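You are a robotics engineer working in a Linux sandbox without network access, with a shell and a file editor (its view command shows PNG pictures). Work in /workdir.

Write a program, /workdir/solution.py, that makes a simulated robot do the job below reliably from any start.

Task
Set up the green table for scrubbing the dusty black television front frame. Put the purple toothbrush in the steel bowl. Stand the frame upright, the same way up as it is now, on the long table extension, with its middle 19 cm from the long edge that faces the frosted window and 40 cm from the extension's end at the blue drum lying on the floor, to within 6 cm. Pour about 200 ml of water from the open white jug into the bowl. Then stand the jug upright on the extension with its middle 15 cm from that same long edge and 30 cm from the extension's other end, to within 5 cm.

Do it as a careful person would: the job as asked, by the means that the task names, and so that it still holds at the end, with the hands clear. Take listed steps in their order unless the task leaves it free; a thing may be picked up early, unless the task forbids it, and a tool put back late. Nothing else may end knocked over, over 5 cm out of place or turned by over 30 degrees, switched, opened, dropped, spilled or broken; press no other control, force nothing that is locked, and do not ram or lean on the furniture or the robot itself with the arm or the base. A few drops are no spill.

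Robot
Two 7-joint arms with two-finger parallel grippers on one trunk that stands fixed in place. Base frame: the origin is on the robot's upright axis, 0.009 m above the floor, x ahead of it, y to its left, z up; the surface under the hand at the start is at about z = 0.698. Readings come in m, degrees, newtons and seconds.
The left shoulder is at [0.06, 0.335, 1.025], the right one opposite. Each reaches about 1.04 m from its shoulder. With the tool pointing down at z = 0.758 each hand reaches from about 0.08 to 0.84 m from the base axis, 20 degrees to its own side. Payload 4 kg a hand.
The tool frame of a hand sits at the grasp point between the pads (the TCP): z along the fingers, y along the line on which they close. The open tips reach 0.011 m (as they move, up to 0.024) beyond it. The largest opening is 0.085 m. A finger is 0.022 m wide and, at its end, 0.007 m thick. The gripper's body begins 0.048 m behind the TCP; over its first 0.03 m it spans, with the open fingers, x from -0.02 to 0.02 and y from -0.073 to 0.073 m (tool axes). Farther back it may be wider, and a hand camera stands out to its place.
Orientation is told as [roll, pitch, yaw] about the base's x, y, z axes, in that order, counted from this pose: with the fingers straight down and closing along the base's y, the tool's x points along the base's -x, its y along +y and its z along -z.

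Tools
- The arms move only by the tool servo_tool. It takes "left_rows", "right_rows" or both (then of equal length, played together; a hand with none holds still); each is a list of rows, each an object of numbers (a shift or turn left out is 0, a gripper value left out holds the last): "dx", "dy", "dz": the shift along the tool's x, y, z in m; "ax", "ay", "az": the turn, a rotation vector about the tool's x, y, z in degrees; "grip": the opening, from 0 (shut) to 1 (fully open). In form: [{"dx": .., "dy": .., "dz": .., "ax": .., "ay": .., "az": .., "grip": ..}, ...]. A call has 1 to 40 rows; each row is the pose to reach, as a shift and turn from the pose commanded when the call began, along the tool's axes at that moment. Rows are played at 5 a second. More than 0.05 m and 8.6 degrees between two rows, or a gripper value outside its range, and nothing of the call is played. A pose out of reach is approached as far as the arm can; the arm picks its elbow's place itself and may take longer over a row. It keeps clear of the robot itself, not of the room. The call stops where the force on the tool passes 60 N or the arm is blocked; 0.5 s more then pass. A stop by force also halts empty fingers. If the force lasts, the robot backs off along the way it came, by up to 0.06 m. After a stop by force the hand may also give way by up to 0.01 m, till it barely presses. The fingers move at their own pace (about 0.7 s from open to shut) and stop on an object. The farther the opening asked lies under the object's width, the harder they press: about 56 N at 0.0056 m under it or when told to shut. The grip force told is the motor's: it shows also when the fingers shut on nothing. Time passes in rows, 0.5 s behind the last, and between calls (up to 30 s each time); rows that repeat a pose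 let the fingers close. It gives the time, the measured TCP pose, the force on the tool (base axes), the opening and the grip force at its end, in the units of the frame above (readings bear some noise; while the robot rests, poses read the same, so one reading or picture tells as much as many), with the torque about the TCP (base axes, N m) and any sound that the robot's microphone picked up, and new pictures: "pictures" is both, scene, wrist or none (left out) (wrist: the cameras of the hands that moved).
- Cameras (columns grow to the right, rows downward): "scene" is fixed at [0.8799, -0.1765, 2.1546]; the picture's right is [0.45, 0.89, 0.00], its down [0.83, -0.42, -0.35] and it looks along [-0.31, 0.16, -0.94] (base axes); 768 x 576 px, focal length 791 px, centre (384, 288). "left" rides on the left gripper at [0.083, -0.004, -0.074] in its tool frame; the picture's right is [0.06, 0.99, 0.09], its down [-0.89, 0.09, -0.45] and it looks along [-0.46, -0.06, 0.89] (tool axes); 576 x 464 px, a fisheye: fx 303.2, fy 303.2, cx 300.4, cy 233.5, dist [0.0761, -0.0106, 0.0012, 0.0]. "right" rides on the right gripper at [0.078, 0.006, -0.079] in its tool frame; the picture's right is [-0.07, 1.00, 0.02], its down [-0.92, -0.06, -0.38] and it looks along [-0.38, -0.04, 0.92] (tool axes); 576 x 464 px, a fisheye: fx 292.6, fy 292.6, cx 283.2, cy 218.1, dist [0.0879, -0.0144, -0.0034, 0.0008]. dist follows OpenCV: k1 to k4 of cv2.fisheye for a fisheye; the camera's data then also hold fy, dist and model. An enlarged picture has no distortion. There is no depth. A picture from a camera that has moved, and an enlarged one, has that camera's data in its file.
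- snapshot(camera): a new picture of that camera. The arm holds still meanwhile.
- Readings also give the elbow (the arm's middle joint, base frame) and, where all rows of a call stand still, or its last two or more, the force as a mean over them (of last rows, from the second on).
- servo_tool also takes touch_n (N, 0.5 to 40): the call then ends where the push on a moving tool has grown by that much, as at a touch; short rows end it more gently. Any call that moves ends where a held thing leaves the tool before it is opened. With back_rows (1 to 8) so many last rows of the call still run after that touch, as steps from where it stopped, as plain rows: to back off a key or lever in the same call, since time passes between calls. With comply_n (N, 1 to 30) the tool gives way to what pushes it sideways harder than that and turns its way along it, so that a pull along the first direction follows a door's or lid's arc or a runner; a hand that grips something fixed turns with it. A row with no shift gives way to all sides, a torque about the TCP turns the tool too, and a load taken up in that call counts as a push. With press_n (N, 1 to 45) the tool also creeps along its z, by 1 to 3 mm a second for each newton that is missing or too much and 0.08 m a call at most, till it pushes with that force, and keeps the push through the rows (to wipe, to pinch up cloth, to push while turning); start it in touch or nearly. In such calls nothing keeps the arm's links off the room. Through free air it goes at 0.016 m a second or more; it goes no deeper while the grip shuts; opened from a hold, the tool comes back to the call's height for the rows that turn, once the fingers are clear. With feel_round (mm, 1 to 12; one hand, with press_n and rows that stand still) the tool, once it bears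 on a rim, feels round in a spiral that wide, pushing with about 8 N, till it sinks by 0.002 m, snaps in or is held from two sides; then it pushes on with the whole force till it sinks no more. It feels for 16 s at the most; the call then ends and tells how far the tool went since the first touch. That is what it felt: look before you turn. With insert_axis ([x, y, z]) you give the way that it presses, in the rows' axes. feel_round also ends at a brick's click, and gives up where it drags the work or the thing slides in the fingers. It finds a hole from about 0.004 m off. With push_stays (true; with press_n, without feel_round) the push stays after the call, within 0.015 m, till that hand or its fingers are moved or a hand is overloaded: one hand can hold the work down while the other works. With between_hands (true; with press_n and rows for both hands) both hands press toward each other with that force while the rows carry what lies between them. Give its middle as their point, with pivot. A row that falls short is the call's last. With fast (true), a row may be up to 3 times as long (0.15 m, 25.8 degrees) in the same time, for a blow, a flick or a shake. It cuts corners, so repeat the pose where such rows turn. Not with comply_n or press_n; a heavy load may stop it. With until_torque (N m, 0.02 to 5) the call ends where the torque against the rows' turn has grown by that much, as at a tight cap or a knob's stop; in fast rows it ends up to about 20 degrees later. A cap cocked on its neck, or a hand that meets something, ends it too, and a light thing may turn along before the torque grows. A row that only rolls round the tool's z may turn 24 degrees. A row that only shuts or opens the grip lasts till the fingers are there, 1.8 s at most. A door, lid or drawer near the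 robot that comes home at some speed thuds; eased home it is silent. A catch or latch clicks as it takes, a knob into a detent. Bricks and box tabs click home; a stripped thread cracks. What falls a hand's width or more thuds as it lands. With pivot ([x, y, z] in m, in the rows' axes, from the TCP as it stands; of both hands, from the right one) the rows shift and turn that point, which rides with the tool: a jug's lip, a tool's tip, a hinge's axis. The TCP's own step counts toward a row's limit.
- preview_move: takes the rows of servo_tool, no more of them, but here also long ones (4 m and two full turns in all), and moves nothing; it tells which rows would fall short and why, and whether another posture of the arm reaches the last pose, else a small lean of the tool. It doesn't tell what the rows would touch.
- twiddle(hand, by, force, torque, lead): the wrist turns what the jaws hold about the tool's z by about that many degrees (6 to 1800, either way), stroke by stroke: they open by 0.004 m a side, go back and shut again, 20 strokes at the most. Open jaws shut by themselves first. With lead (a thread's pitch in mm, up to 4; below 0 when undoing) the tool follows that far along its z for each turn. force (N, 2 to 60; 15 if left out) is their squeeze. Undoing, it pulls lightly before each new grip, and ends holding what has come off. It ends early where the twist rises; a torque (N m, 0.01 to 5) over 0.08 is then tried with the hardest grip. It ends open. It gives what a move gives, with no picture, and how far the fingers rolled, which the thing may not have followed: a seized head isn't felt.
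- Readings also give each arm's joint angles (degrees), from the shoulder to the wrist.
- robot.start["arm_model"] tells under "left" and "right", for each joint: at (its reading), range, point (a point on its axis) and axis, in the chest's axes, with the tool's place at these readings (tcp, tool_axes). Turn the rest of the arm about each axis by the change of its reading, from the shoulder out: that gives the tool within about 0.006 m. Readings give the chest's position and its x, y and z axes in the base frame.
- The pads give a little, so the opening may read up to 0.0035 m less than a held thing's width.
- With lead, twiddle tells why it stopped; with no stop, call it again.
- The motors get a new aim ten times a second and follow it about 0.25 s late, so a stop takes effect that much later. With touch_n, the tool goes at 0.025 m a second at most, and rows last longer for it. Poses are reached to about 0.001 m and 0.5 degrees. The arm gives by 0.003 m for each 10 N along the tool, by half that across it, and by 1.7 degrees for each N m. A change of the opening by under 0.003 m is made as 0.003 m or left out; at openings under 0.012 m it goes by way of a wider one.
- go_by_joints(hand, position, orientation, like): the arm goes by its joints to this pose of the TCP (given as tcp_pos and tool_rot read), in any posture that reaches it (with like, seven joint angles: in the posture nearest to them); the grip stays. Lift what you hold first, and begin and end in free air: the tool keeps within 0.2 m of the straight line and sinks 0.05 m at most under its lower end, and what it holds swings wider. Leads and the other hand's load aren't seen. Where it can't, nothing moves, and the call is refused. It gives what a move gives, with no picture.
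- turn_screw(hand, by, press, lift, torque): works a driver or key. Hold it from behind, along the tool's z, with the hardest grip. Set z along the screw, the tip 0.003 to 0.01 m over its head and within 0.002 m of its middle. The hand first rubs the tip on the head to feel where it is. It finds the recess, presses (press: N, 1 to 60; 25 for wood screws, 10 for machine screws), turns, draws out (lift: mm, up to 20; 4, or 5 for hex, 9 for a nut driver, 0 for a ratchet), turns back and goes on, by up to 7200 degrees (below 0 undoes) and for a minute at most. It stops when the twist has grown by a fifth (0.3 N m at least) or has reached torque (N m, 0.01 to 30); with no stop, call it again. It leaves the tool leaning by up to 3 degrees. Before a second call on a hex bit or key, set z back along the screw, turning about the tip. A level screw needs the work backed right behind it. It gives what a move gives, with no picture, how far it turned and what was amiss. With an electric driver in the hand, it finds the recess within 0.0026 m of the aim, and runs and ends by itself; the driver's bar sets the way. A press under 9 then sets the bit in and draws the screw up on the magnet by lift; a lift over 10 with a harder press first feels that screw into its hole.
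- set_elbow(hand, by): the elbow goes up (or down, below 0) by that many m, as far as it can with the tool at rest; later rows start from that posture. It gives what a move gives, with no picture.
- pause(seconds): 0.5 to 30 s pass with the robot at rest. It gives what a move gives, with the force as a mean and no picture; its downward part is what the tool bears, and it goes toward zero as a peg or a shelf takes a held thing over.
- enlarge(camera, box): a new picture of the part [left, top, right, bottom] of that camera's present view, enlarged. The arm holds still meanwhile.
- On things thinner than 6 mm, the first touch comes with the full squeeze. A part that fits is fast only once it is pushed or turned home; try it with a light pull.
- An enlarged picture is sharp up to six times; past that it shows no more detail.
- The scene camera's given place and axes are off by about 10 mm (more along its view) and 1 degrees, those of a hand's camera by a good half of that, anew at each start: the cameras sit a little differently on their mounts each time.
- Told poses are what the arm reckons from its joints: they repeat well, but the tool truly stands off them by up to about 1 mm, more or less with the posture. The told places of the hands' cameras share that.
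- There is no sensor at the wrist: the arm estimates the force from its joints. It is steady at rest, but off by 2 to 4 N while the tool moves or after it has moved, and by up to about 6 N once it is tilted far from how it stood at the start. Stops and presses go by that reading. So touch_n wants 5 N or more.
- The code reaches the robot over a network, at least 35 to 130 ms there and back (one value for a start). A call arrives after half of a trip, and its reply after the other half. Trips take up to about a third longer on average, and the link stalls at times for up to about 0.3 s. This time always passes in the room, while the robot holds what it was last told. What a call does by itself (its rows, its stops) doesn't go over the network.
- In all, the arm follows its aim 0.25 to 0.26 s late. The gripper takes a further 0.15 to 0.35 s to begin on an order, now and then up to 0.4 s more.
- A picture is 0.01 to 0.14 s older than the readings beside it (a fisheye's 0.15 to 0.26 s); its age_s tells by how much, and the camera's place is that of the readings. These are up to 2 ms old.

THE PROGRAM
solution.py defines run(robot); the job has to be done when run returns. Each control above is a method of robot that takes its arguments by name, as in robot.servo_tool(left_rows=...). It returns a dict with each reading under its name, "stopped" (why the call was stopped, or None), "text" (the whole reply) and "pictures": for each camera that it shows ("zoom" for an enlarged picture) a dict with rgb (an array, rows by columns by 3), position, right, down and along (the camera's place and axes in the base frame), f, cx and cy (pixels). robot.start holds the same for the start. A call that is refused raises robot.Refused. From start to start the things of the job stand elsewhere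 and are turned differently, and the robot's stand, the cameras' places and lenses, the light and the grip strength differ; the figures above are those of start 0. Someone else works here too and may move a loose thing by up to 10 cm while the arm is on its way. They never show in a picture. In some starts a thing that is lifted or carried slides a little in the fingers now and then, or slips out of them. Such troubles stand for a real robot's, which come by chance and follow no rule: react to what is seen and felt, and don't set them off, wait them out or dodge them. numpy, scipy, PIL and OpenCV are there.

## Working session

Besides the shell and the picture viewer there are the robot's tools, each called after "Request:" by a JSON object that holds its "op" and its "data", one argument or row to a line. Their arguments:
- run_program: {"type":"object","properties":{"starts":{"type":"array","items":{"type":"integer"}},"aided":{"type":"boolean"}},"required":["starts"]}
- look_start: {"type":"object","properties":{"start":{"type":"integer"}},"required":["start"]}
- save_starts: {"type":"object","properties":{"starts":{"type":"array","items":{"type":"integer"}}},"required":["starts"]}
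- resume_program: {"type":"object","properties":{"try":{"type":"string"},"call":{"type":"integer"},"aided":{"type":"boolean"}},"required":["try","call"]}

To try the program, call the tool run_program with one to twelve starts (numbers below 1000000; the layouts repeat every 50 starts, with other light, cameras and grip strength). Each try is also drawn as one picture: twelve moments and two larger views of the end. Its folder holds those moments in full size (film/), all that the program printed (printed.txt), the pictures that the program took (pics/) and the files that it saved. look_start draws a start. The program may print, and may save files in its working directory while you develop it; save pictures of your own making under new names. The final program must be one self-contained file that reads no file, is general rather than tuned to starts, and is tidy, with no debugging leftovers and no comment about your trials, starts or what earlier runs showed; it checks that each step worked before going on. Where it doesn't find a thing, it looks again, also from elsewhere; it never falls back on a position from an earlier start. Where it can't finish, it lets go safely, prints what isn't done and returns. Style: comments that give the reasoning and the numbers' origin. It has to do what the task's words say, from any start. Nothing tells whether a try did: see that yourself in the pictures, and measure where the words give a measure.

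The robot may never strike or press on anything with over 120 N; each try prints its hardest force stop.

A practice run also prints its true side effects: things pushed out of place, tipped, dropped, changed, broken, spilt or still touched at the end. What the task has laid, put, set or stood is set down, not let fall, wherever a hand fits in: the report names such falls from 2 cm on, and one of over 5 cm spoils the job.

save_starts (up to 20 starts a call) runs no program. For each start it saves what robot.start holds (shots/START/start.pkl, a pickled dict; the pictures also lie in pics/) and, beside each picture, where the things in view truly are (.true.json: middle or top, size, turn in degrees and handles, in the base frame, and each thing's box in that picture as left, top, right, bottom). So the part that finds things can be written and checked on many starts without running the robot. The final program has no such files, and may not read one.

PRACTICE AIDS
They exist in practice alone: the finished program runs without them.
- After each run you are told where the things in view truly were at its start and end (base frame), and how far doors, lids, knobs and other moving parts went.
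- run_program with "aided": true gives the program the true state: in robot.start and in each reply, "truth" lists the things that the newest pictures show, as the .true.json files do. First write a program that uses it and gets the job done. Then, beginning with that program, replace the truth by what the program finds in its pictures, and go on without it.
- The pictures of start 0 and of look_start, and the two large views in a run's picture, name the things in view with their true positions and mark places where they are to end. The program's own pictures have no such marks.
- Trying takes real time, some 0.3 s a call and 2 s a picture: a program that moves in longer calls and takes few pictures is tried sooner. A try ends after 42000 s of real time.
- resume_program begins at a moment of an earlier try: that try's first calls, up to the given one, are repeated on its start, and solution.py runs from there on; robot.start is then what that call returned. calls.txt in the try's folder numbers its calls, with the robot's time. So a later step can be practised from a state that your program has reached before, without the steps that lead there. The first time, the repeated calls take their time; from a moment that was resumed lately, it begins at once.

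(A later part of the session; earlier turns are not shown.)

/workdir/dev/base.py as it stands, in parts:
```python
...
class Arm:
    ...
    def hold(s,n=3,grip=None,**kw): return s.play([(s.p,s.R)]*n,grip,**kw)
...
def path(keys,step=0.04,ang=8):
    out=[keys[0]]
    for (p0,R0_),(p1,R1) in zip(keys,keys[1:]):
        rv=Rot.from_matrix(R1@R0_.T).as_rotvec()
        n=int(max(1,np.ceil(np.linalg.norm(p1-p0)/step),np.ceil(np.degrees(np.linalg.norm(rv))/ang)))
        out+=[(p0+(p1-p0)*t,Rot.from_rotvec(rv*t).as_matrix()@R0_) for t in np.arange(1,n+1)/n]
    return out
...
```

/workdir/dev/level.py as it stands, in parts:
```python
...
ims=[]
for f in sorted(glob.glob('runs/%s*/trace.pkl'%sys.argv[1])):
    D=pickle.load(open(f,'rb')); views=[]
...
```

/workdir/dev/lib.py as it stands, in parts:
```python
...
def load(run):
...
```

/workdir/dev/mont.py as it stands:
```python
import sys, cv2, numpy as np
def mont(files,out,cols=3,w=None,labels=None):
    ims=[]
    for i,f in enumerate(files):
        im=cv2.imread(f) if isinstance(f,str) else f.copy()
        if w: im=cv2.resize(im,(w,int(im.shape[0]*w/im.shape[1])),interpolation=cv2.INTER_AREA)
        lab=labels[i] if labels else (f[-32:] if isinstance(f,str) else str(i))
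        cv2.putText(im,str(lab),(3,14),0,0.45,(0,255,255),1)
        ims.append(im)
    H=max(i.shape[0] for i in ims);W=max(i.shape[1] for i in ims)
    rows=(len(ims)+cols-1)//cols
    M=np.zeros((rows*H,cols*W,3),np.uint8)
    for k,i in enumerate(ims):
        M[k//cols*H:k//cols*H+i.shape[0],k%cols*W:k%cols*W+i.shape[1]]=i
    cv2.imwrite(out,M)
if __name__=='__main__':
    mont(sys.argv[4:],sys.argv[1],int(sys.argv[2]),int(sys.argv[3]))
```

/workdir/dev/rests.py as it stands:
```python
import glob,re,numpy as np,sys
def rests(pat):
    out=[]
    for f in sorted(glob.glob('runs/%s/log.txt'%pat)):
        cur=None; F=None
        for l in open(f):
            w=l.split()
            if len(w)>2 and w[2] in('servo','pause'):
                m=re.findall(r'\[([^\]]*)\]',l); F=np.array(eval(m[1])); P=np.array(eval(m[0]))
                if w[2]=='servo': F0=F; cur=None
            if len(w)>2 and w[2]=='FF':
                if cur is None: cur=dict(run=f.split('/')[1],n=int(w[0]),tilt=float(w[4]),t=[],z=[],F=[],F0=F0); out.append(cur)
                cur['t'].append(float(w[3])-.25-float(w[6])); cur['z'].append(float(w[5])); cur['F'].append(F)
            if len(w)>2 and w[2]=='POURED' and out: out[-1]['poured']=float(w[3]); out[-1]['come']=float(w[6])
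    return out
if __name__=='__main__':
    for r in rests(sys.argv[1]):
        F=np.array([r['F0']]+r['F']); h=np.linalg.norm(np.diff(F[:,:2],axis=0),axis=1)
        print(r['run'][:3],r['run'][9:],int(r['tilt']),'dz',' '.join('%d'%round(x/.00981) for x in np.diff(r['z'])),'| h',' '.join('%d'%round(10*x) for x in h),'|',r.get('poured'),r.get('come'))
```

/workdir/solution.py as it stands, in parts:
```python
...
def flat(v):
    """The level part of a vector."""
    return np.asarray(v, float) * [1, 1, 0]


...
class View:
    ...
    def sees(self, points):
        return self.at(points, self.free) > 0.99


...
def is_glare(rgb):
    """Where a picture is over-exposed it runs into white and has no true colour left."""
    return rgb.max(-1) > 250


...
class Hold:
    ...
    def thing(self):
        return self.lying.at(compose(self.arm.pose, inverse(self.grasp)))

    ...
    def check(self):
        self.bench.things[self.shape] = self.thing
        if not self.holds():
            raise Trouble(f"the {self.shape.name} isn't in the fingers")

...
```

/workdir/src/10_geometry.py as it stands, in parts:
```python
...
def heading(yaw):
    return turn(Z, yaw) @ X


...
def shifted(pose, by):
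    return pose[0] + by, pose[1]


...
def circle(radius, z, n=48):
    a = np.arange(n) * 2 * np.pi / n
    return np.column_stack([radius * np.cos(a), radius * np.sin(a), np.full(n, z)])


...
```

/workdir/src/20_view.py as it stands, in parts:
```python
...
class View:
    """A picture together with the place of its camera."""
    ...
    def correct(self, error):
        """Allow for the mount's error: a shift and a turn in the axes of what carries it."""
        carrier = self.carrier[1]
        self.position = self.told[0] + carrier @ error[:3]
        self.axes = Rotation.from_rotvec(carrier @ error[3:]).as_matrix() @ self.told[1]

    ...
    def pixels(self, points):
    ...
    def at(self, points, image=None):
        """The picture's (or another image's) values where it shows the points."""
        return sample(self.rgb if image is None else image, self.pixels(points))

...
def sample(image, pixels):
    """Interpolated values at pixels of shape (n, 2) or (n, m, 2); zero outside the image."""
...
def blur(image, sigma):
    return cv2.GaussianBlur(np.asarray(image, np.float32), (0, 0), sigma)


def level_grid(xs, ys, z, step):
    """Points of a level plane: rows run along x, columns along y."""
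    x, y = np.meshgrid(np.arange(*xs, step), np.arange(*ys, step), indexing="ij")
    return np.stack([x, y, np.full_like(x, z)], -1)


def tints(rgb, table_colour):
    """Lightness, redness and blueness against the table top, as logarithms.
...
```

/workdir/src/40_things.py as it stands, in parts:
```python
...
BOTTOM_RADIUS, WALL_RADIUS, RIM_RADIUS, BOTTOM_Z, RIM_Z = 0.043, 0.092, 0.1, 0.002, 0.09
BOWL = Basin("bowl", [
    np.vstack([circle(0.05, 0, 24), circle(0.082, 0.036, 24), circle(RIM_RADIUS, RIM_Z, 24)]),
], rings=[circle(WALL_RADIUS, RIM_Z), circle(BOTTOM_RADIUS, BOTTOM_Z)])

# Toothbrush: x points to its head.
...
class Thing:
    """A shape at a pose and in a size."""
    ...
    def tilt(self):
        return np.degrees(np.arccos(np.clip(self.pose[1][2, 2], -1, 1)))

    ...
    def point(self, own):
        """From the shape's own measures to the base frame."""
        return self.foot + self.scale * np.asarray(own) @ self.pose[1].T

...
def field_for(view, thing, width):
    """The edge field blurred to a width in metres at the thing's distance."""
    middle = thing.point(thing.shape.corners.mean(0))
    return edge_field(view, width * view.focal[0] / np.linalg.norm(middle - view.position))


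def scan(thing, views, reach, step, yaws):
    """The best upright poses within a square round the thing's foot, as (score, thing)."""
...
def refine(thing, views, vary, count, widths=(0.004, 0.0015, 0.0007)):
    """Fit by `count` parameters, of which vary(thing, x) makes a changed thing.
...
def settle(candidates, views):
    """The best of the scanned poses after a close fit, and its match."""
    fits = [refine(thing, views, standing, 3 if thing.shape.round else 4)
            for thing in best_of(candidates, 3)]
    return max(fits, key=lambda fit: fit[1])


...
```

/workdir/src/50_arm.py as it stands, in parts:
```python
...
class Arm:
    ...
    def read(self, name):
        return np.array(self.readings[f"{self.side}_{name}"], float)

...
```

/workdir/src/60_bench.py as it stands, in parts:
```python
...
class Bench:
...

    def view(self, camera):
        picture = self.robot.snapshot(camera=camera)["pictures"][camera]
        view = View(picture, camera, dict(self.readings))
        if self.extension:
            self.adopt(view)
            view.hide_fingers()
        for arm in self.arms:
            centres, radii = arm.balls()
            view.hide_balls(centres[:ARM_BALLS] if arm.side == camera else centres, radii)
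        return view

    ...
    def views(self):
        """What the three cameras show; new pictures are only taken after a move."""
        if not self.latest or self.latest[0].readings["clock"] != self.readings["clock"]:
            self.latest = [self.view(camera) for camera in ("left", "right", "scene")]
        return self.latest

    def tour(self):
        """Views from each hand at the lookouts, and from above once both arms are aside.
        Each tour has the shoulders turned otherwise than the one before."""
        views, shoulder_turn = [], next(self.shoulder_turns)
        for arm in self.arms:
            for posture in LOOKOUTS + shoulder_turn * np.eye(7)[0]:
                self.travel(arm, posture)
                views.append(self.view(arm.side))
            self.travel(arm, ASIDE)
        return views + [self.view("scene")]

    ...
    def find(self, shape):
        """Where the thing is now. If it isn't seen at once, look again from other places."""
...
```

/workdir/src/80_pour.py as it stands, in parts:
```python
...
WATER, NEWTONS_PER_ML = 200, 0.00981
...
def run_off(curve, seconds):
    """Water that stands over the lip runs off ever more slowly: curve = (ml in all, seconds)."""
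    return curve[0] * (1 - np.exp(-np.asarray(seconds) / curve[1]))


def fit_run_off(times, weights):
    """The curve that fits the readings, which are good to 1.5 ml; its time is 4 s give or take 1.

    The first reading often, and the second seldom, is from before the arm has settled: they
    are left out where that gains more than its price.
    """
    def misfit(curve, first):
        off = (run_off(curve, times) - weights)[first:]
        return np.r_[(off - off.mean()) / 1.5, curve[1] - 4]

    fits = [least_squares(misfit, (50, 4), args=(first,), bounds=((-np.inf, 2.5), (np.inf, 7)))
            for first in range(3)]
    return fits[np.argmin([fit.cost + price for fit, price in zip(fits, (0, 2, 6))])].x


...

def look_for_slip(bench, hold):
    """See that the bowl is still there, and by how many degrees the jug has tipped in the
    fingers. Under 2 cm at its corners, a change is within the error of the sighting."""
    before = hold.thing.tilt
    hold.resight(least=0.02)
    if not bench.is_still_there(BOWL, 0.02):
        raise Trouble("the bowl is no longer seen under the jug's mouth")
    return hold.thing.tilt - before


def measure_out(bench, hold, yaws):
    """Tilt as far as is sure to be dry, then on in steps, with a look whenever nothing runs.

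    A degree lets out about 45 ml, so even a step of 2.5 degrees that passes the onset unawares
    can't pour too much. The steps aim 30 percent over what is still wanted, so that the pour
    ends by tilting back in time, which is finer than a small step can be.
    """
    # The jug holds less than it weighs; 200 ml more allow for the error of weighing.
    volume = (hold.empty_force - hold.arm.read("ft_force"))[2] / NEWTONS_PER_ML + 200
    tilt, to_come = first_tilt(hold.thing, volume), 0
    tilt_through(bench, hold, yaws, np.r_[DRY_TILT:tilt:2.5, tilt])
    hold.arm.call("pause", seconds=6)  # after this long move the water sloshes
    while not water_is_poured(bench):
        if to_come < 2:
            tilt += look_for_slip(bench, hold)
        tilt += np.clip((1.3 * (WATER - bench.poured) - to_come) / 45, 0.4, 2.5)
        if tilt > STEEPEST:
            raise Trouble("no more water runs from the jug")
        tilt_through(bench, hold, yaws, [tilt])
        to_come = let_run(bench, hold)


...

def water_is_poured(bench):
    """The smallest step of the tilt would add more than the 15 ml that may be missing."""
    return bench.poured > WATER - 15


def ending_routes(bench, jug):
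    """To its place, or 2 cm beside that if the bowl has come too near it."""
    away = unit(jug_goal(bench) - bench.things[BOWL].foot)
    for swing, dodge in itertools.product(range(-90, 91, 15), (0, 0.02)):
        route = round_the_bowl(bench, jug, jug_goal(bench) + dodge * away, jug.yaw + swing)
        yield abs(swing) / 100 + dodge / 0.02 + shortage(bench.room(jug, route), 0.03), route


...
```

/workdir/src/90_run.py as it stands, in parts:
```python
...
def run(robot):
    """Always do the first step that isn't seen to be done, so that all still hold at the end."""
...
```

```bash
cd /workdir && python - <<'EOF'
import sys; sys.path.insert(0,'dev')
from rests import *
R=[r for p in ('022*','023*','024*','025*') for r in rests(p) if len(r['z'])>=3]
print(len(R),'rests',sum(len(r['z']) for r in R),'readings')
for r in R:
    d=np.diff(r['z'])/.00981; F=np.array([r['F0']]+r['F']); h=np.linalg.norm(np.diff(F[:,:2],axis=0),axis=1)
    if (len(d)>2 and abs(np.diff(d)).max()>11) or h[1:].max()>.55:
        print(r['run'][:3],r['run'][9:],int(r['tilt']),'dz',' '.join('%d'%round(x) for x in d),'| h',' '.join('%d'%round(10*x) for x in h),'|',r.get('poured'),r.get('come'))
import glob
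from PIL import Image
W=Image.new('RGB',(1536,768))
for i,d in enumerate(sorted(glob.glob('runs/022*'))):
    f=sorted(glob.glob(d+'/pics/*zoom.png'))[0]; W.paste(Image.open(f).convert('RGB').resize((512,384),Image.LANCZOS),(i%3*512,i//3*384))
W.save('/tmp/a.png')
EOF
cat dev/x_look.py; cat dev/lib.py | head -30
```

```text
216 rests 1090 readings
022 60 104 dz 19 2 6 -2 1 | h 4 4 4 1 3 2 | 18.0 3.0
022 61 101 dz -45 5 5 0 5 | h 5 3 1 0 0 1 | 40.0 6.0
022 66 90 dz -1 27 6 23 -55 | h 2 1 4 4 2 3 | 0.0 0.0
022 66 100 dz -17 0 -2 | h 5 1 1 1 | 0.0 0.0
022 68 99 dz -15 1 0 | h 23 0 1 1 | 0.0 0.0
023 52 96 dz 147 16 3 -2 0 | h 0 7 1 1 1 1 | 2.0 0.0
023 60 96 dz -28 -4 2 -2 -3 | h 16 7 4 1 1 1 | 0.0 0.0
023 73 95 dz 8 0 2 | h 14 8 1 1 | 0.0 0.0
023 77 96 dz -72 -16 0 1 1 | h 10 10 3 1 1 0 | 7.0 1.0
024 1 93 dz -12 -1 2 | h 15 2 1 1 | 0.0 0.0
024 13 96 dz 27 -1 -6 2 2 | h 3 4 1 3 2 1 | 0.0 0.0
024 13 104 dz 36 14 11 10 9 | h 14 1 0 0 1 0 | 117.0 24.0
024 14 87 dz -6 28 38 -35 11 | h 11 7 12 10 13 8 | 32.0 2.0
024 14 89 dz 77 -17 13 118 -82 | h 4 7 12 8 11 12 | 474.0 27.0
024 17 97 dz 29 -6 0 -1 -1 | h 6 4 0 1 1 0 | 0.0 0.0
024 17 103 dz 11 -3 0 0 3 | h 7 1 1 0 1 0 | 8.0 0.0
024 17 108 dz 24 12 10 8 10 | h 6 1 1 0 1 0 | 136.0 25.0
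024 3 97 dz -31 50 2 -1 0 | h 24 13 3 1 1 1 | 3.0 1.0
024 3 100 dz -12 -1 -1 | h 7 8 1 1 | 3.0 0.0
024 3 111 dz 20 0 -1 | h 10 2 1 0 | 3.0 0.0
024 3 112 dz -27 0 1 | h 7 6 0 1 | 3.0 0.0
024 3 120 dz 51 3 0 -1 1 | h 4 2 0 0 0 0 | 8.0 1.0
024 4 92 dz -62 -10 37 32 0 | h 6 10 10 10 6 1 | 369.0 20.0
024 8 94 dz 27 17 -7 -31 72 | h 7 9 6 1 1 1 | 46.0 23.0
024 8 111 dz 30 14 12 10 8 | h 6 0 1 1 0 1 | 180.0 24.0
025 103 98 dz -12 0 -1 | h 9 1 1 1 | 0.0 0.0
025 103 108 dz -3 18 13 11 9 | h 3 1 1 1 1 1 | 138.0 22.0
025 106 95 dz 10 -1 -1 | h 6 2 1 1 | 0.0 0.0
025 109 99 dz 4 19 -3 -1 2 | h 9 5 2 2 3 1 | 4.0 0.0
025 122 103 dz 8 -3 4 0 3 | h 5 0 1 1 0 1 | 15.0 3.0


_run0 = run
def run(robot):
    B = []; init = Bench.__init__
    def init2(self, r): init(self, r); B.append(self)
    Bench.__init__ = init2
    _run0(robot); b = B[0]; bowl = b.things[BOWL]
    b.travel(b.right, np.array([20.0, 25, 0, 60, 0, 95, 0]))
    for cam in ("scene", "right"):
        v = b.view(cam); p = v.pixels(bowl.point(BOWL.corners)); h, w = v.free.shape
        robot.enlarge(camera=cam, box=[int(x) for x in np.r_[np.maximum(p.min(0) - 4, 0), np.minimum(p.max(0) + 4, [w, h])]])
import glob,pickle,json,time,sys
for f in sorted(glob.glob('/workdir/src/*.py')): exec(compile(open(f).read(),f,'exec'))
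sys.path.insert(0,'/workdir/dev')
from mont import mont
np.set_printoptions(suppress=True,linewidth=220,precision=4)
S9=[0,1,4,5,9,12,13,15,18,21,25,28]
def load(run):
    p=pickle.load(open(f'/workdir/runs/{run}/pics.pkl','rb')); V={}
    for k,v in p.items():
        cam=v['cam']; o=dict(v['o'])
        if cam!='scene' and 'clock' not in o:
            v0=V[cam+'0']; mount=compose(inverse(v0.told),v0.carrier)
            tp=compose((v['position'],np.column_stack([v['right'],v['down'],v['along']])),mount)
            o={cam+'_tcp_pos':tp[0],cam+'_tool_rot':Rotation.from_matrix(tp[1]@FINGERS_DOWN).as_euler('xyz',degrees=True),cam+'_gripper_width':0.0853}
        V[k]=View(v,cam,o)
    return V
def true(s):
    th={}
    for c in ['scene','left','right']:
        for t in json.load(open(f'/workdir/shots/{s%50}/pics/000_{c}.true.json'))['things']: th[t['name'].split()[-1]]=t
    return th

def loadc(s):
    V=load(f'009_start{s}'); z,err,col=pickle.load(open('/workdir/dev/cal.pkl','rb'))[s]
    for v in V.values(): v.correct(err[v.camera]); v.hide_fingers(); v.table_colour=col[v.camera]
    return V,z,col
def extra(run,key,cam,s=0):
    V,z,col=loadc(s); err=pickle.load(open('/workdir/dev/cal.pkl','rb'))[s][1]
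    v=pickle.load(open(f'/workdir/runs/{run}/pics.pkl','rb'))[key]; o={}
    if cam!='scene':
```

View /tmp/a.png

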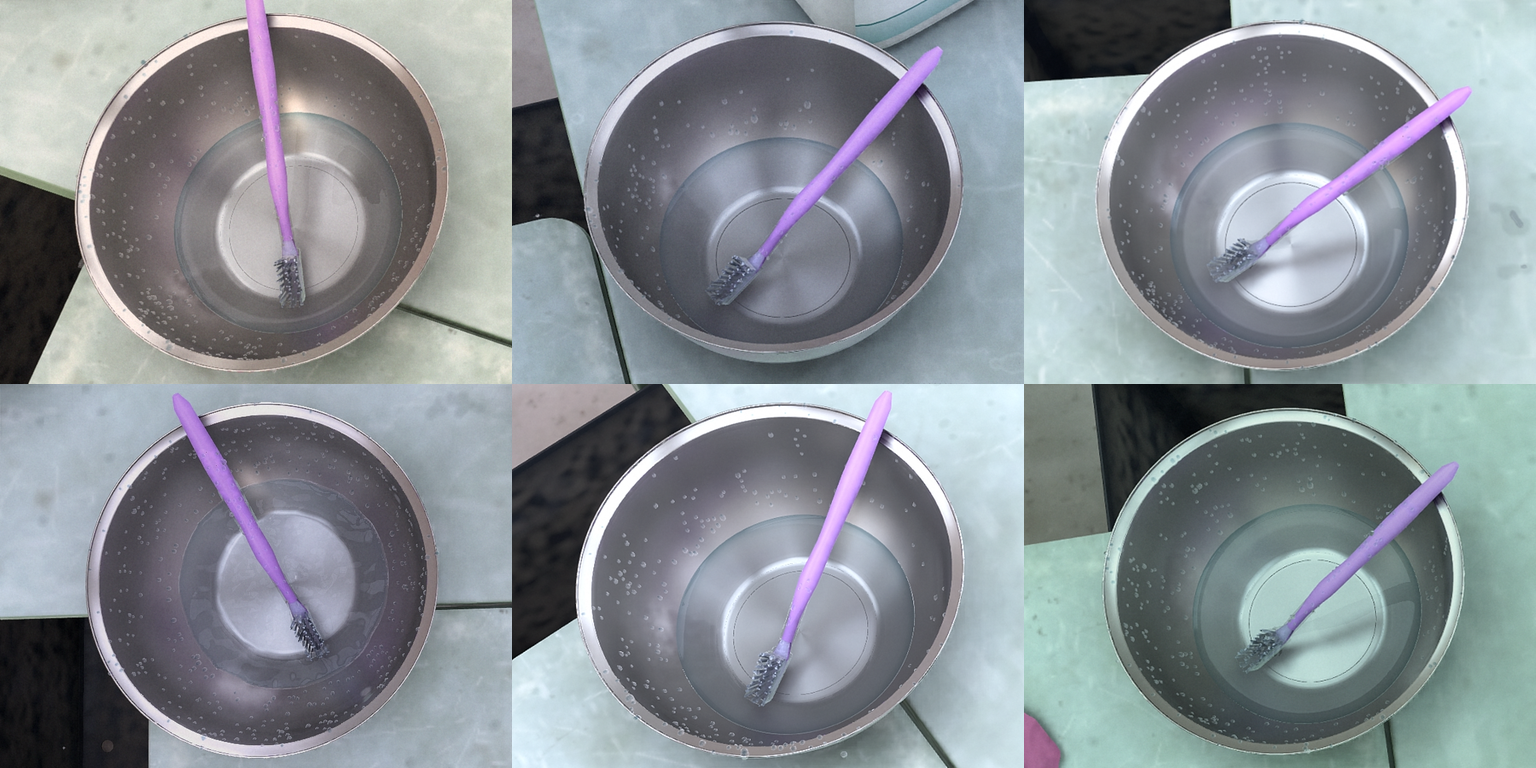

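```bash
cd /workdir && python dev/level.py 022; ls src; cat > dev/wl_data.py <<'EOF'
# collects (label, view, bowl) for waterline tests from traced runs and clean runs
exec(open('dev/lib.py').read())
from PIL import Image
out=[]
def crop(v,b):
    px=v.pixels(b.point(BOWL.corners)); lo=np.maximum(px.min(0)-20,0).astype(int); hi=(px.max(0)+20).astype(int)
    v.rgb=v.rgb[lo[1]:hi[1],lo[0]:hi[0]].copy(); v.free=v.free[lo[1]:hi[1],lo[0]:hi[0]].copy(); v.centre=v.centre-lo; v.fields={}; v.readings=None; v.things={}
    return vars(v)
for f in sorted(glob.glob('runs/02[256]*/trace.pkl')+glob.glob('runs/024_start[158]/trace.pkl')+glob.glob('runs/024_start13/trace.pkl')+glob.glob('runs/015*/trace.pkl')):
    D=pickle.load(open(f,'rb')); P=[(0,0.)]
    for l in open(f.replace('trace.pkl','log.txt')):
        w=l.split()
        if len(w)>3 and w[2]=='POURED': P.append((int(w[0]),float(w[3])))
    ks=[k for k in D['views'] if k['cam']=='scene' and 'bowl' in k.get('things',{})][4:]
    for k in ks:
        p=dict(k['pic']); p['rgb']=cv2.imdecode(p['rgb'],1); v=View(p,k['cam'],k['o']); v.correct(D['errors'][v.camera]); v.table_colour=D['colours']['scene']
        b=Thing(BOWL,*k['things']['bowl']); ml=[m for n,m in P if n<k['n']][-1]
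        out.append(dict(run=f[5:-10],n=k['n'],ml=ml,zoom=p['f']>1500,held=k.get('held'),bowl=(b.pose,b.scale),view=crop(v,b)))
T={30:(.678,-.152,.737),31:(.754,-.139,.729),33:(.661,-.124,.734),34:(.633,-.246,.725),36:(.541,-.264,.72),37:(.615,-.08,.728),38:(.668,-.199,.715),39:(.691,-.255,.74),40:(.608,-.192,.731),41:(.585,-.098,.723),42:(.601,-.152,.728),43:(.67,-.093,.711)}
for s,t in T.items():
    fs=sorted(glob.glob('runs/02[78]_start%d/pics/*_scene.png'%s))
    for f,ml in ((fs[7],0),(fs[-2],200),(fs[-1],200))+((('runs/029_start41/pics/'+[x for x in __import__('os').listdir('runs/029_start41/pics') if 'zoom.png' in x][0],0),) if s==41 else ()):
        p=json.load(open(f[:-4]+'.json')); p['rgb']=np.array(Image.open(f).convert('RGB')); v=View(p,'scene',{})
        b,m=settle(scan(Thing(BOWL,(np.array(t),np.eye(3))),[v],.05,.005,[0]),[v])
        out.append(dict(run=f.split('/')[1],n=int(f.split('/')[-1][:3]),ml=ml*(s!=41),zoom='zoom' in f,held=None,bowl=(b.pose,b.scale),view=crop(v,b)))
pickle.dump(out,open('dev/wl.pkl','wb')); print(len(out),sum(o['ml']>100 for o in out),sum(15<o['ml']<=100 for o in out))
EOF
python dev/wl_data.py
```

```text
022_start57 s0.989 r 0.0638 z 0.0264 score 0.63 ml cone 214, rounded 242
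022_start60 s1.004 r 0.0666 z 0.0304 score 0.61 ml cone 275, rounded 314
022_start61 s0.987 r 0.0666 z 0.0300 score 0.68 ml cone 258, rounded 295
022_start66 s0.986 r 0.0626 z 0.0220 score 0.48 ml cone 170, rounded 191
022_start68 s1.004 r 0.0638 z 0.0272 score 0.65 ml cone 232, rounded 261
022_start77 s1.005 r 0.0658 z 0.0292 score 0.57 ml cone 260, rounded 296
10_geometry.py
20_view.py
30_table.py
40_things.py
50_arm.py
60_bench.py
70_steps.py
80_pour.py
90_run.py
406 65 10
```

```bash
cd /workdir && cat > dev/wl1.py <<'EOF'
exec(open('dev/lib.py').read())
D=pickle.load(open('dev/wl.pkl','rb'))
def mk(o):
    v=View.__new__(View); vars(v).update(o['view']); return v,Thing(BOWL,*o['bowl'])
H=np.arange(.004,.075,.001); RR=np.interp(H,[.002,.015,.028,.045,.065,.09],[.043,.056,.065,.0755,.084,.092])
if __name__=='__main__':
  rows=[]
  for o in D:
    v,b=mk(o); rings=b.point(np.array([circle(r,z,96) for r,z in zip(RR,H)]))
    px=v.pixels(rings); run=np.roll(px,-1,1)-np.roll(px,1,1); a=2*np.arctan2(run[...,0],-run[...,1])
    e=(sample(field_for(v,b,.001),px)*np.stack([np.cos(a),np.sin(a)],-1)).sum(-1).mean(1)
    L,Rd,Bl=tints(v.at(rings,blur(v.rgb,.7)),np.ones(3))
    def step(A,k=4): return np.r_[np.zeros(k),[np.median(A[i+1:i+k+1].mean(0)-A[i-k:i].mean(0)) for i in range(k,len(A)-k)],np.zeros(k)]
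    rows.append((o['ml'],o['zoom'],np.r_[e/.6,1,step(Rd)/.1,1,step(L)/.4+.5,1,step(Bl)/.1+.5,1,[o['ml']/250]*5,[o['zoom']]*3,[bool(o['held'])]*3]))
  rows.sort(key=lambda r:r[0]>15)
  rows=[r for i,r in enumerate(rows) if r[0]>15 or i%3==0 or r[1]]
  im=np.clip(np.array([r[2] for r in rows])*255,0,255).astype(np.uint8)
  cv2.imwrite('/tmp/a.png',cv2.applyColorMap(cv2.resize(im,None,fx=4,fy=5,interpolation=cv2.INTER_NEAREST),cv2.COLORMAP_INFERNO))
EOF
python dev/wl1.py
```

```text
(no output)
```

View /tmp/a.png

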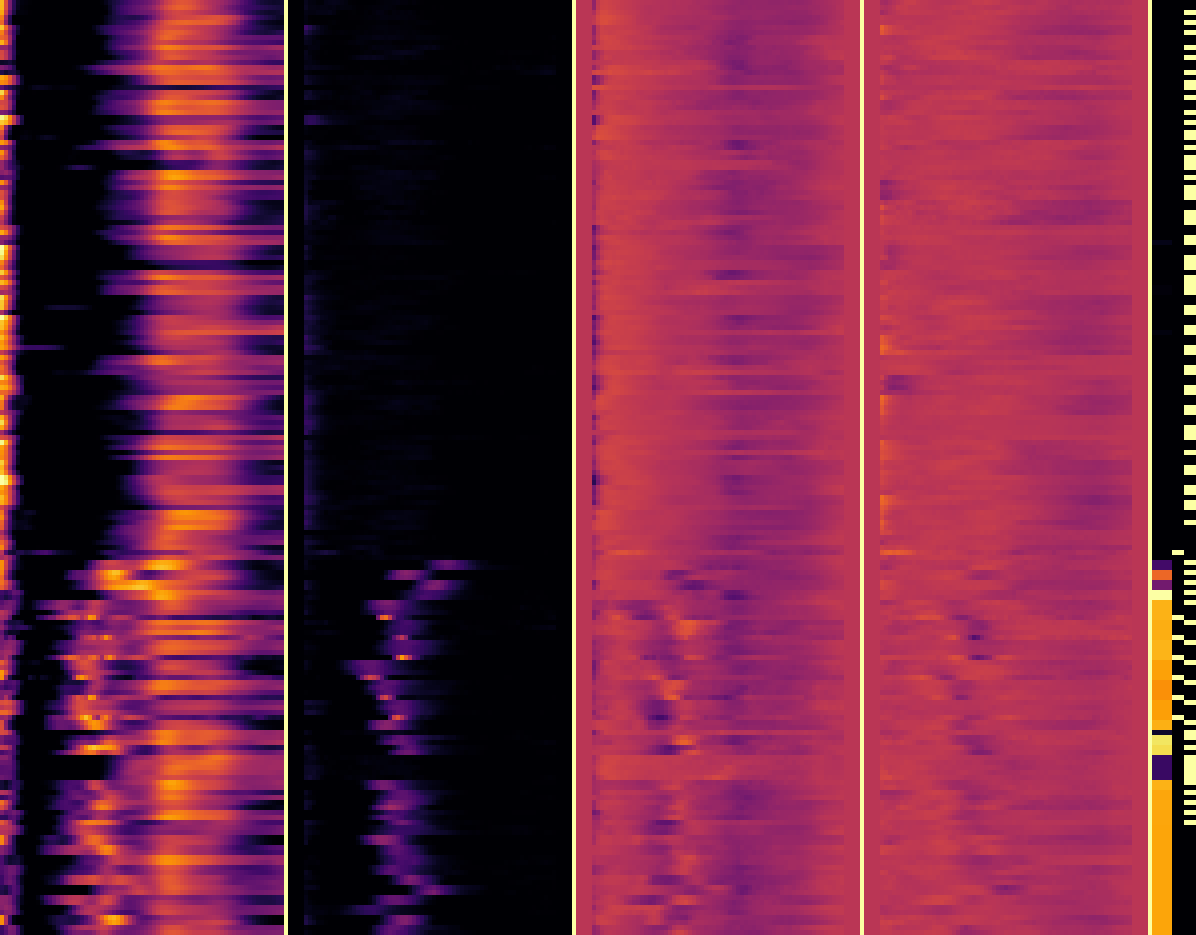

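```bash
cd /workdir && cat > dev/wl2.py <<'EOF'
__name__='x'; exec(open('dev/wl1.py').read())
H=np.arange(.002,.06,.0005); RR=np.interp(H,[.002,.015,.028,.045,.065,.09],[.043,.056,.065,.0755,.084,.092]); V=1e6*np.pi*np.cumsum(RR**2)*.0005
dry=[];wet={}
for o in D:
    v,b=mk(o); b=refine(b,[v],standing,3,(.0015,.0007))[0]
    rings=b.point(np.array([circle(r,z,96) for r,z in zip(RR,H)]))
    Rd=tints(v.at(rings,blur(v.rgb,.7)),np.ones(3))[1]; k=8
    st=np.r_[np.zeros(2*k),[np.median(Rd[i+1:i+k+1].mean(0)-Rd[i-k:i].mean(0)) for i in range(2*k,len(H)-k)],np.zeros(k)]; i=st.argmax()
    if o['ml']<15: dry.append((st[i],o['run'],o['n'],V[i]))
    else: wet.setdefault(o['run'],[]).append('%s%s%d>%.0f(%.0f,s%.2f)'%('Z'*o['zoom'],'h'*bool(o['held']),o['ml'],V[i]*b.scale**3,1000*st[i],b.scale))
print([('%.4f'%a,b,c,int(d)) for a,b,c,d in sorted(dry)[-6:]])
for k,w in wet.items(): print(k,*w)
EOF
python dev/wl2.py
```

```text
[('0.0123', '022_start77', 87, 59), ('0.0126', '022_start77', 118, 59), ('0.0130', '022_start77', 81, 59), ('0.0131', '022_start77', 114, 59), ('0.0136', '022_start77', 110, 59), ('0.0140', '022_start77', 103, 59)]
015_start0 h50>466(26,s0.99) 50>466(24,s0.99)
015_start1 h166>321(34,s1.00) 166>321(31,s1.00)
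015_start15 h79>443(32,s1.00) 79>434(32,s1.00)
015_start7 h376>393(18,s0.99) 376>377(20,s0.99)
022_start57 h207>254(31,s0.98) 207>242(28,s0.98) 207>236(26,s0.98) Z207>230(84,s0.99)
022_start60 h205>307(21,s1.00) 205>311(17,s1.00) 205>319(19,s1.00) Z205>304(64,s1.01)
022_start61 h208>304(22,s0.98) 208>304(22,s0.98) 208>297(22,s0.98) Z208>281(84,s0.99)
022_start66 h199>201(25,s0.98) 199>200(25,s0.98) 199>200(26,s0.98) Z199>193(58,s0.99)
022_start68 h190>250(24,s1.00) 190>243(24,s1.00) 190>250(22,s1.00) Z190>248(69,s1.01)
022_start77 h198>297(24,s1.00) 198>296(25,s1.00) 198>311(27,s1.00) Z198>284(79,s1.01)
024_start1 h206>271(34,s1.00) 206>264(34,s1.00)
024_start13 h19>209(5,s1.02) h234>323(26,s1.02) 234>300(26,s1.02)
024_start5 h229>322(28,s1.00) 229>330(28,s1.00)
024_start8 h46>58(3,s0.99) h46>58(3,s0.99) h46>58(5,s0.99) h46>58(5,s0.99) h46>58(5,s0.99) h207>251(28,s0.99) 207>238(30,s0.99)
025_start100 h201>289(25,s0.98) 201>289(24,s0.98)
025_start103 h202>279(35,s1.00) 202>272(38,s1.00)
025_start104 h201>288(23,s1.01) 201>273(24,s1.01)
025_start129 h201>303(29,s1.00)
027_start30 200>313(15,s1.01) 200>306(17,s1.01)
027_start31 200>256(35,s1.01) 200>250(34,s1.01)
027_start33 200>321(25,s1.03) 200>329(24,s1.03)
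027_start34 200>320(21,s1.00) 200>357(20,s1.00)
028_start36 200>281(23,s1.00) 200>267(23,s1.00)
028_start37 200>357(31,s1.02) 200>358(30,s1.02)
028_start38 200>432(25,s1.00) 200>432(30,s1.00)
028_start39 200>307(26,s1.03) 200>315(26,s1.03)
028_start40 200>233(15,s1.03) 200>235(15,s1.03)
028_start42 200>330(32,s1.01) 200>330(32,s1.01)
028_start43 200>295(25,s1.01) 200>281(25,s1.01)
```

```bash
cd /workdir && md5sum solution.py
python - <<'EOF'
import re
p='src/80_pour.py'; s=open(p).read()
a=s.index('def fit_run_off'); b=s.index('def look_for_slip')
s=s[:a]+'''def fit_run_off(times, forces):
    """The curve that fits the readings, and on how many of the changes between them it rests.
    The readings are good to 1.5 ml; the curve's time is 4 s give or take 1.

    An arm that is still settling, or a jug that slips in the fingers, shifts the reading as a
    move does. Such a jolt shows sideways, by more than the 0.35 N of sloshing water, or as a
    change 6 ml off the curve. Only readings with no jolt between them are compared.
    """
    weights = np.array(forces)[:, 2] / NEWTONS_PER_ML
    jolts = np.linalg.norm(flat(np.diff(forces, axis=0)), axis=1) > 0.35

    def misfit(curve):
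        stretches = np.split(run_off(curve, times) - weights, 1 + np.flatnonzero(jolts))
        return np.hstack([*((off - off.mean()) / 1.5 for off in stretches), curve[1] - 4])

    while True:
        curve = least_squares(misfit, (50, 4), bounds=((0, 2.5), (np.inf, 7))).x
        strays = ~jolts * abs(np.diff(run_off(curve, times) - weights))
        if strays.max(initial=0) < 6:
            return curve, np.sum(~jolts)
        jolts[strays.argmax()] = True


def let_run(bench, hold):
    """Hold the jug still and count what runs out, until it is enough or clearly won't be.
    Gives the millilitres that would yet run out at this tilt.

    Each move shifts the force reading by about 1 N, which is 100 ml. So only changes at rest
    count, and the fitted curve fills in the moments of moving.
    """
    # The last row was half done 0.6 s before the reply, and the arm is 0.25 s late.
    since = bench.readings["clock"] - 0.35
    before, to_come, times, forces = bench.poured, 0, [], []
    while bench.readings["clock"] < since + 15:  # by then all but 2 percent have run off
        hold.arm.call("pause", seconds=0.5)  # a reading a second
        hold.check()
        times.append(bench.readings["clock"] - 0.25 - since)
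        forces.append(hold.arm.read("mean force"))
        if len(times) in (3, 4) and np.ptp(forces[-3:], axis=0)[2] < 3 * NEWTONS_PER_ML:
            bench.poured = before
            return 0
        curve, calm = fit_run_off(times, forces)
        if calm < max(2, len(times) / 2):  # jolts may look like a flow, but hardly most of them
            continue
        # Tilting back takes effect 0.7 s after a reading: is this one or the next the nearer?
        now, later, in_all = before + run_off(curve, times[-1] + np.r_[0.7, 1.7, np.inf])
        bench.poured, to_come = now, in_all - now
        if now + later > 2 * WATER or (calm >= 5 and in_all < WATER - 10):
            break
    return to_come


'''+s[b:]
s=s.replace("while not water_is_poured(bench):","while not is_enough(bench.poured):")
a=s.index('def water_is_poured'); b=s.index('def ending_routes')
s=s[:a]+'''def is_enough(poured):
    """The smallest step of the tilt would add more than the 15 ml that may be missing."""
    return poured > WATER - 15


def bowl_is_dry(bench):
    """Whether the lower half of the bowl's wall is in plain view and shows no waterline.

    Water takes red out of the steel's colour. From the 4 mm of wall under a ring to the 4 mm
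    over it, the redness grows by 0.06 or more at the waterline and by 0.01 at most elsewhere.
    """
    bowl = bench.find(BOWL)
    view = bench.close_up(bowl)
    rings = bowl.point([circle(np.interp(z, *WALL), z) for z in np.arange(0.009, 0.05, 0.0005)])
    rgb = view.at(rings)
    red = tints(rgb, view.table_colour)[1]
    steps = [np.median((red[i:i + 8] - red[i - 8:i]).mean(0)) for i in range(8, len(red) - 8)]
    return np.mean(view.sees(rings) & ~is_glare(rgb)) > 0.8 and max(steps) < 0.015


def water_is_poured(bench):
    if is_enough(bench.poured) and bowl_is_dry(bench):
        print("The bowl is still dry, so what was counted was no water.")
        bench.poured = 0.0
    return is_enough(bench.poured)


'''+s[b:]
open(p,'w').write(s)

p='src/40_things.py'; s=open(p).read()
old="], rings=[circle(WALL_RADIUS, RIM_Z), circle(BOTTOM_RADIUS, BOTTOM_Z)])\n"
assert old in s
s=s.replace(old,old+'''# Heights on the inside of its wall, and the radii there.
WALL = (BOTTOM_Z, 0.015, 0.028, 0.045, RIM_Z), (BOTTOM_RADIUS, 0.056, 0.065, 0.076, WALL_RADIUS)
''')
open(p,'w').write(s)

p='src/60_bench.py'; s=open(p).read()
old='''    def view(self, camera):
        picture = self.robot.snapshot(camera=camera)["pictures"][camera]
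'''
assert old in s
s=s.replace(old,'''    def view(self, camera, part=None):
        if part:
            picture = self.robot.enlarge(camera=camera, box=part)["pictures"]["zoom"]
        else:
            picture = self.robot.snapshot(camera=camera)["pictures"][camera]
''')
old="    def tour(self):\n"
s=s.replace(old,'''    def close_up(self, thing):
        """An enlarged view of the thing from above, with a border of 10 pixels."""
        whole = self.views()[-1]
        pixels = whole.pixels(thing.point(thing.shape.corners)).astype(int)
        pixels = np.clip(pixels, 10, np.subtract(whole.free.shape[::-1], 10))
        return self.view("scene", np.r_[pixels.min(0) - 10, pixels.max(0) + 10].tolist())

'''+old)
open(p,'w').write(s)
EOF
cat > dev/t_meter.py <<'EOF'
import sys,types; sys.path.insert(0,'dev')
import numpy as np, glob
from rests import rests
def load(src):
    m=types.ModuleType('m'); exec(src,vars(m)); return m
old=load(open('dev/final_v1.py').read()); new=load(''.join(open(f).read() for f in sorted(glob.glob('src/*.py'))))
def play(m,F,before=0,dt=1.1):
    b=types.SimpleNamespace(readings={'clock':0},poured=before); st={'i':-1}
    def call(*a,**k): st['i']+=1; b.readings['clock']+=dt
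    h=types.SimpleNamespace(check=lambda:0,arm=types.SimpleNamespace(call=call,read=lambda n:np.array(F[st['i']],float)))
    try: m.let_run(b,h); return b.poured,st['i']+1,''
    except IndexError: return b.poured,st['i'],'+'
if __name__=='__main__':
    F=[[-1.79,.93,-10.26],[-1.8,.94,-10.25],[-1.41,.35,-10.63],[-2.12,-.1,-10.36],[-2.57,-.18,-10.33],[-2.63,-.2,-10.34]]+[[-2.63,-.2,-10.33]]*10
    print('start 41 readings: old',play(old,F,dt=1.075),'new',play(new,F,dt=1.075))
    d=[]
    for r in [r for p in ('022*','023*','024*','025*') for r in rests(p) if len(r['z'])>=3]:
        F=np.c_[.8*np.array(r['F'])[:,:2],r['z']]; dt=np.mean(np.diff(r['t'])); o,n=play(old,F,dt=dt),play(new,F,dt=dt)
        if abs(o[0]-n[0])>8: print(r['run'],np.round(np.diff(r['z'])/.00981).astype(int),'old %.0f/%d%s'%o,'new %.0f/%d%s'%n)
        elif o[0]>20: d.append(n[0]-o[0])
    print('other wet rests',len(d),'new-old %.1f +- %.1f'%(np.mean(d),np.std(d)))
    g=np.random.default_rng(1); t=1.2+1.1*np.arange(20)
    for name,amp,before,jolt in (('dry calm',0,0,0),('wet calm',120,30,0),('last calm',130,100,0),('dry jolt',0,0,1),('wet jolt',120,30,1),('last jolt',130,100,1)):
        E={old:[],new:[]}
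        for k in range(200):
            tau=g.uniform(3.3,5.5); F=g.normal(0,[.06,.06,.014],(20,3)); F[:,2]+=.00981*amp*(1-np.exp(-t/tau))
            if g.random()<.15: F[0]+=g.normal(0,.3,3)
            if jolt:
                i=g.integers(1,5)
                for j in range(i,i+g.integers(1,6)): F[j:]+=g.normal(0,.42,3)
            for m in E:
                p,n,_=play(m,F,before); E[m].append(p-before-amp*(1-np.exp(-(t[n-1]+.7)/tau)))
        print(name,*['| %s mean %.0f sd %.0f, >40: %.1f%%'%(k,np.mean(e),np.std(e),100*np.mean(np.abs(e)>40)) for k,e in zip(('old','new'),E.values())])
EOF
python dev/t_meter.py
```

```text
11af187f99d4676c794a8c31a2706ace  solution.py
start 41 readings: old (np.float64(193.23299657710896), 4, '') new (np.float64(3.504423758523214), 9, '')
024_start13 [27 -1 -6  2  2] old 0/6 new 10/6+
024_start13 [5 9 9 2 2] old 59/6 new 45/6
024_start14 [ -6  28  38 -35  11] old 264/4 new 0/6+
024_start14 [ 77 -17  13 118 -82] old 456/5 new 0/6+
024_start17 [24 12 10  8 10] old 83/6 new 95/6
024_start17 [ 2  5 10  7  8] old 83/6 new 64/6+
024_start3 [-31  50   2  -1   0] old 236/3 new 3/6+
024_start4 [-62 -10  37  32   0] old 260/4 new 0/6+
024_start8 [ 27  17  -7 -31  72] old 47/6 new 0/6+
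024_start8 [30 14 12 10  8] old 96/6 new 115/6
025_start112 [12 14 12 10  7  7  6  6  6  6  3  4  2] old 95/6 new 84/6
025_start114 [ 5 10  6  9  4] old 65/6 new 53/6
other wet rests 65 new-old 0.1 +- 0.8
dry calm | old mean 0 sd 1, >40: 0.0% | new mean 0 sd 1, >40: 0.0%
wet calm | old mean 1 sd 5, >40: 0.0% | new mean 1 sd 6, >40: 0.5%
last calm | old mean 2 sd 7, >40: 0.5% | new mean 1 sd 5, >40: 0.0%
dry jolt | old mean 77 sd 142, >40: 28.0% | new mean 5 sd 21, >40: 2.0%
wet jolt | old mean 111 sd 180, >40: 77.5% | new mean 9 sd 41, >40: 5.5%
last jolt | old mean 85 sd 171, >40: 71.5% | new mean 8 sd 30, >40: 6.0%
```

```bash
cd /workdir && cat > dev/wl3.py <<'EOF'
__name__='x'; exec(open('dev/wl1.py').read())
def val(view,bowl):
    rings = bowl.point([circle(np.interp(z, *WALL), z) for z in np.arange(0.009, 0.05, 0.0005)])
    rgb = view.at(rings); red = tints(rgb, np.ones(3))[1]
    steps = [np.median((red[i:i + 8] - red[i - 8:i]).mean(0)) for i in range(8, len(red) - 8)]
    return max(steps), np.mean(view.sees(rings) & ~is_glare(rgb))
dry=[];wet=[]
for o in D:
    v,b=mk(o); s,p=val(v,b)
    if o['zoom']: print(o['run'],o['ml'],'%.3f plain %.2f'%(s,p),'off by 1,2,3,5 mm:',[round(float(min(val(v,b.at(shifted(b.pose,d*heading(a))))[0] for a in range(0,360,45))),3) for d in (.001,.002,.003,.005)])
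    elif o['ml']<15: dry.append(s)
    elif o['ml']>150: wet.append((round(float(s),3),round(p,2),o['run']))
print('plain pictures: dry',np.percentile(dry,[50,90,99,100]),'wet',sorted(wet)[:5],'least plain',min(w[1] for w in wet))
EOF
python dev/wl3.py
```

```text
022_start57 207.0 0.062 plain 1.00 off by 1,2,3,5 mm: [0.044, 0.026, 0.01, 0.005]
022_start60 205.0 0.053 plain 1.00 off by 1,2,3,5 mm: [0.039, 0.023, 0.013, 0.007]
022_start61 208.0 0.072 plain 0.98 off by 1,2,3,5 mm: [0.061, 0.04, 0.019, 0.002]
022_start66 199.0 0.048 plain 1.00 off by 1,2,3,5 mm: [0.042, 0.026, 0.017, 0.009]
022_start68 190.0 0.050 plain 0.98 off by 1,2,3,5 mm: [0.038, 0.026, 0.011, 0.003]
022_start77 198.0 0.056 plain 1.00 off by 1,2,3,5 mm: [0.039, 0.023, 0.009, 0.005]
029_start41 0 0.009 plain 1.00 off by 1,2,3,5 mm: [0.006, 0.006, 0.005, 0.005]
plain pictures: dry [0.0037 0.0053 0.0071 0.0086] wet [(0.017, np.float64(1.0), '028_start40'), (0.017, np.float64(1.0), '028_start40'), (0.019, np.float64(1.0), '027_start30'), (0.021, np.float64(1.0), '022_start60'), (0.021, np.float64(1.0), '022_start60')] least plain 0.8
```

```bash
cd /workdir && python - <<'EOF'
p='src/80_pour.py'; s=open(p).read()
a=s.index('def bowl_is_dry'); b=s.index('def water_is_poured')
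s=s[:a]+'''def redness_step(view, rings):
    """The most that the redness grows, all round, from the 4 mm under a ring to those over it."""
    red = tints(view.at(rings), view.table_colour)[1]
    return max(np.median((red[i:i + 8] - red[i - 8:i]).mean(0)) for i in range(8, len(red) - 8))


def bowl_is_dry(bench):
    """Whether the lower half of the bowl's wall is in plain view and shows no waterline.

    Water takes red out of the steel's colour: by 0.05 or more at its line, where the dry wall
    has steps of about 0.01. The line is thin, so the bowl's place is tried 6 mm either way.
    """
    bowl = bench.find(BOWL)
    view = bench.close_up(bowl)
    rings = bowl.point([circle(np.interp(z, *WALL), z) for z in np.arange(0.012, 0.05, 0.0005)])
    offsets = level_grid((-0.006, 0.007), (-0.006, 0.007), 0, 0.0015).reshape(-1, 3)
    plain = np.mean(view.sees(rings) & ~is_glare(view.at(rings))) > 0.75
    return plain and all(redness_step(view, rings + offset) < 0.022 for offset in offsets)


'''+s[b:]
open(p,'w').write(s)
EOF
cat > dev/wl3.py <<'EOF'
__name__='x'; exec(open('dev/wl1.py').read())
def val(view,bowl):
    view.table_colour=np.ones(3)
    rings = bowl.point([circle(np.interp(z, *WALL), z) for z in np.arange(0.012, 0.05, 0.0005)])
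    offsets = level_grid((-0.006, 0.007), (-0.006, 0.007), 0, 0.0015).reshape(-1, 3)
    return max(redness_step(view, rings + offset) for offset in offsets), np.mean(view.sees(rings) & ~is_glare(view.at(rings)))
dry=[];wet=[]
for i,o in enumerate(D):
    if not o['zoom'] and o['ml']<15 and i%3: continue
    v,b=mk(o); s,p=val(v,b)
    if o['zoom']: print(o['run'],o['ml'],'%.3f plain %.2f'%(s,p),'off by 3,5,7 mm:',[[round(float(f(val(v,b.at(shifted(b.pose,d*heading(a))))[0] for a in range(0,360,90))),3) for f in (min,max)] for d in (.003,.005,.007)])
    elif o['ml']<15: dry.append(s)
    elif o['ml']>150: wet.append((round(float(s),3),o['run']))
print('plain pictures: dry',np.percentile(dry,[50,90,99,100]),'wet',sorted(wet)[:5])
EOF
python dev/wl3.py; cat b; cat dev/x_dry2.py
```

```text
022_start57 207.0 0.079 plain 1.00 off by 3,5,7 mm: [[0.079, 0.079], [0.073, 0.081], [0.049, 0.083]]
022_start60 205.0 0.067 plain 1.00 off by 3,5,7 mm: [[0.067, 0.067], [0.054, 0.065], [0.039, 0.063]]
022_start61 208.0 0.082 plain 0.98 off by 3,5,7 mm: [[0.082, 0.082], [0.079, 0.086], [0.061, 0.08]]
022_start66 199.0 0.052 plain 1.00 off by 3,5,7 mm: [[0.052, 0.052], [0.051, 0.054], [0.044, 0.052]]
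022_start68 190.0 0.068 plain 0.98 off by 3,5,7 mm: [[0.068, 0.068], [0.062, 0.069], [0.042, 0.067]]
022_start77 198.0 0.076 plain 1.00 off by 3,5,7 mm: [[0.076, 0.076], [0.072, 0.08], [0.042, 0.078]]
029_start41 0 0.007 plain 1.00 off by 3,5,7 mm: [[0.007, 0.009], [0.008, 0.009], [0.008, 0.009]]
plain pictures: dry [0.0059 0.0085 0.0101 0.0109] wet [(0.021, '027_start30'), (0.021, '028_start40'), (0.022, '022_start60'), (0.022, '022_start60'), (0.022, '027_start30')]
#!/bin/sh
cd /workdir
if [ "$1" = clean ]; then cat src/*.py > solution.py; else cat src/*.py "$@" dev/trace.py > solution.py; fi
python3 -m py_compile solution.py && wc -l solution.py


def measure_out(bench, hold, yaws):
    tilt_through(bench, hold, yaws, np.r_[DRY_TILT:88:2.5, 88])
    look_for_slip(bench, hold); bench.poured = 200
```

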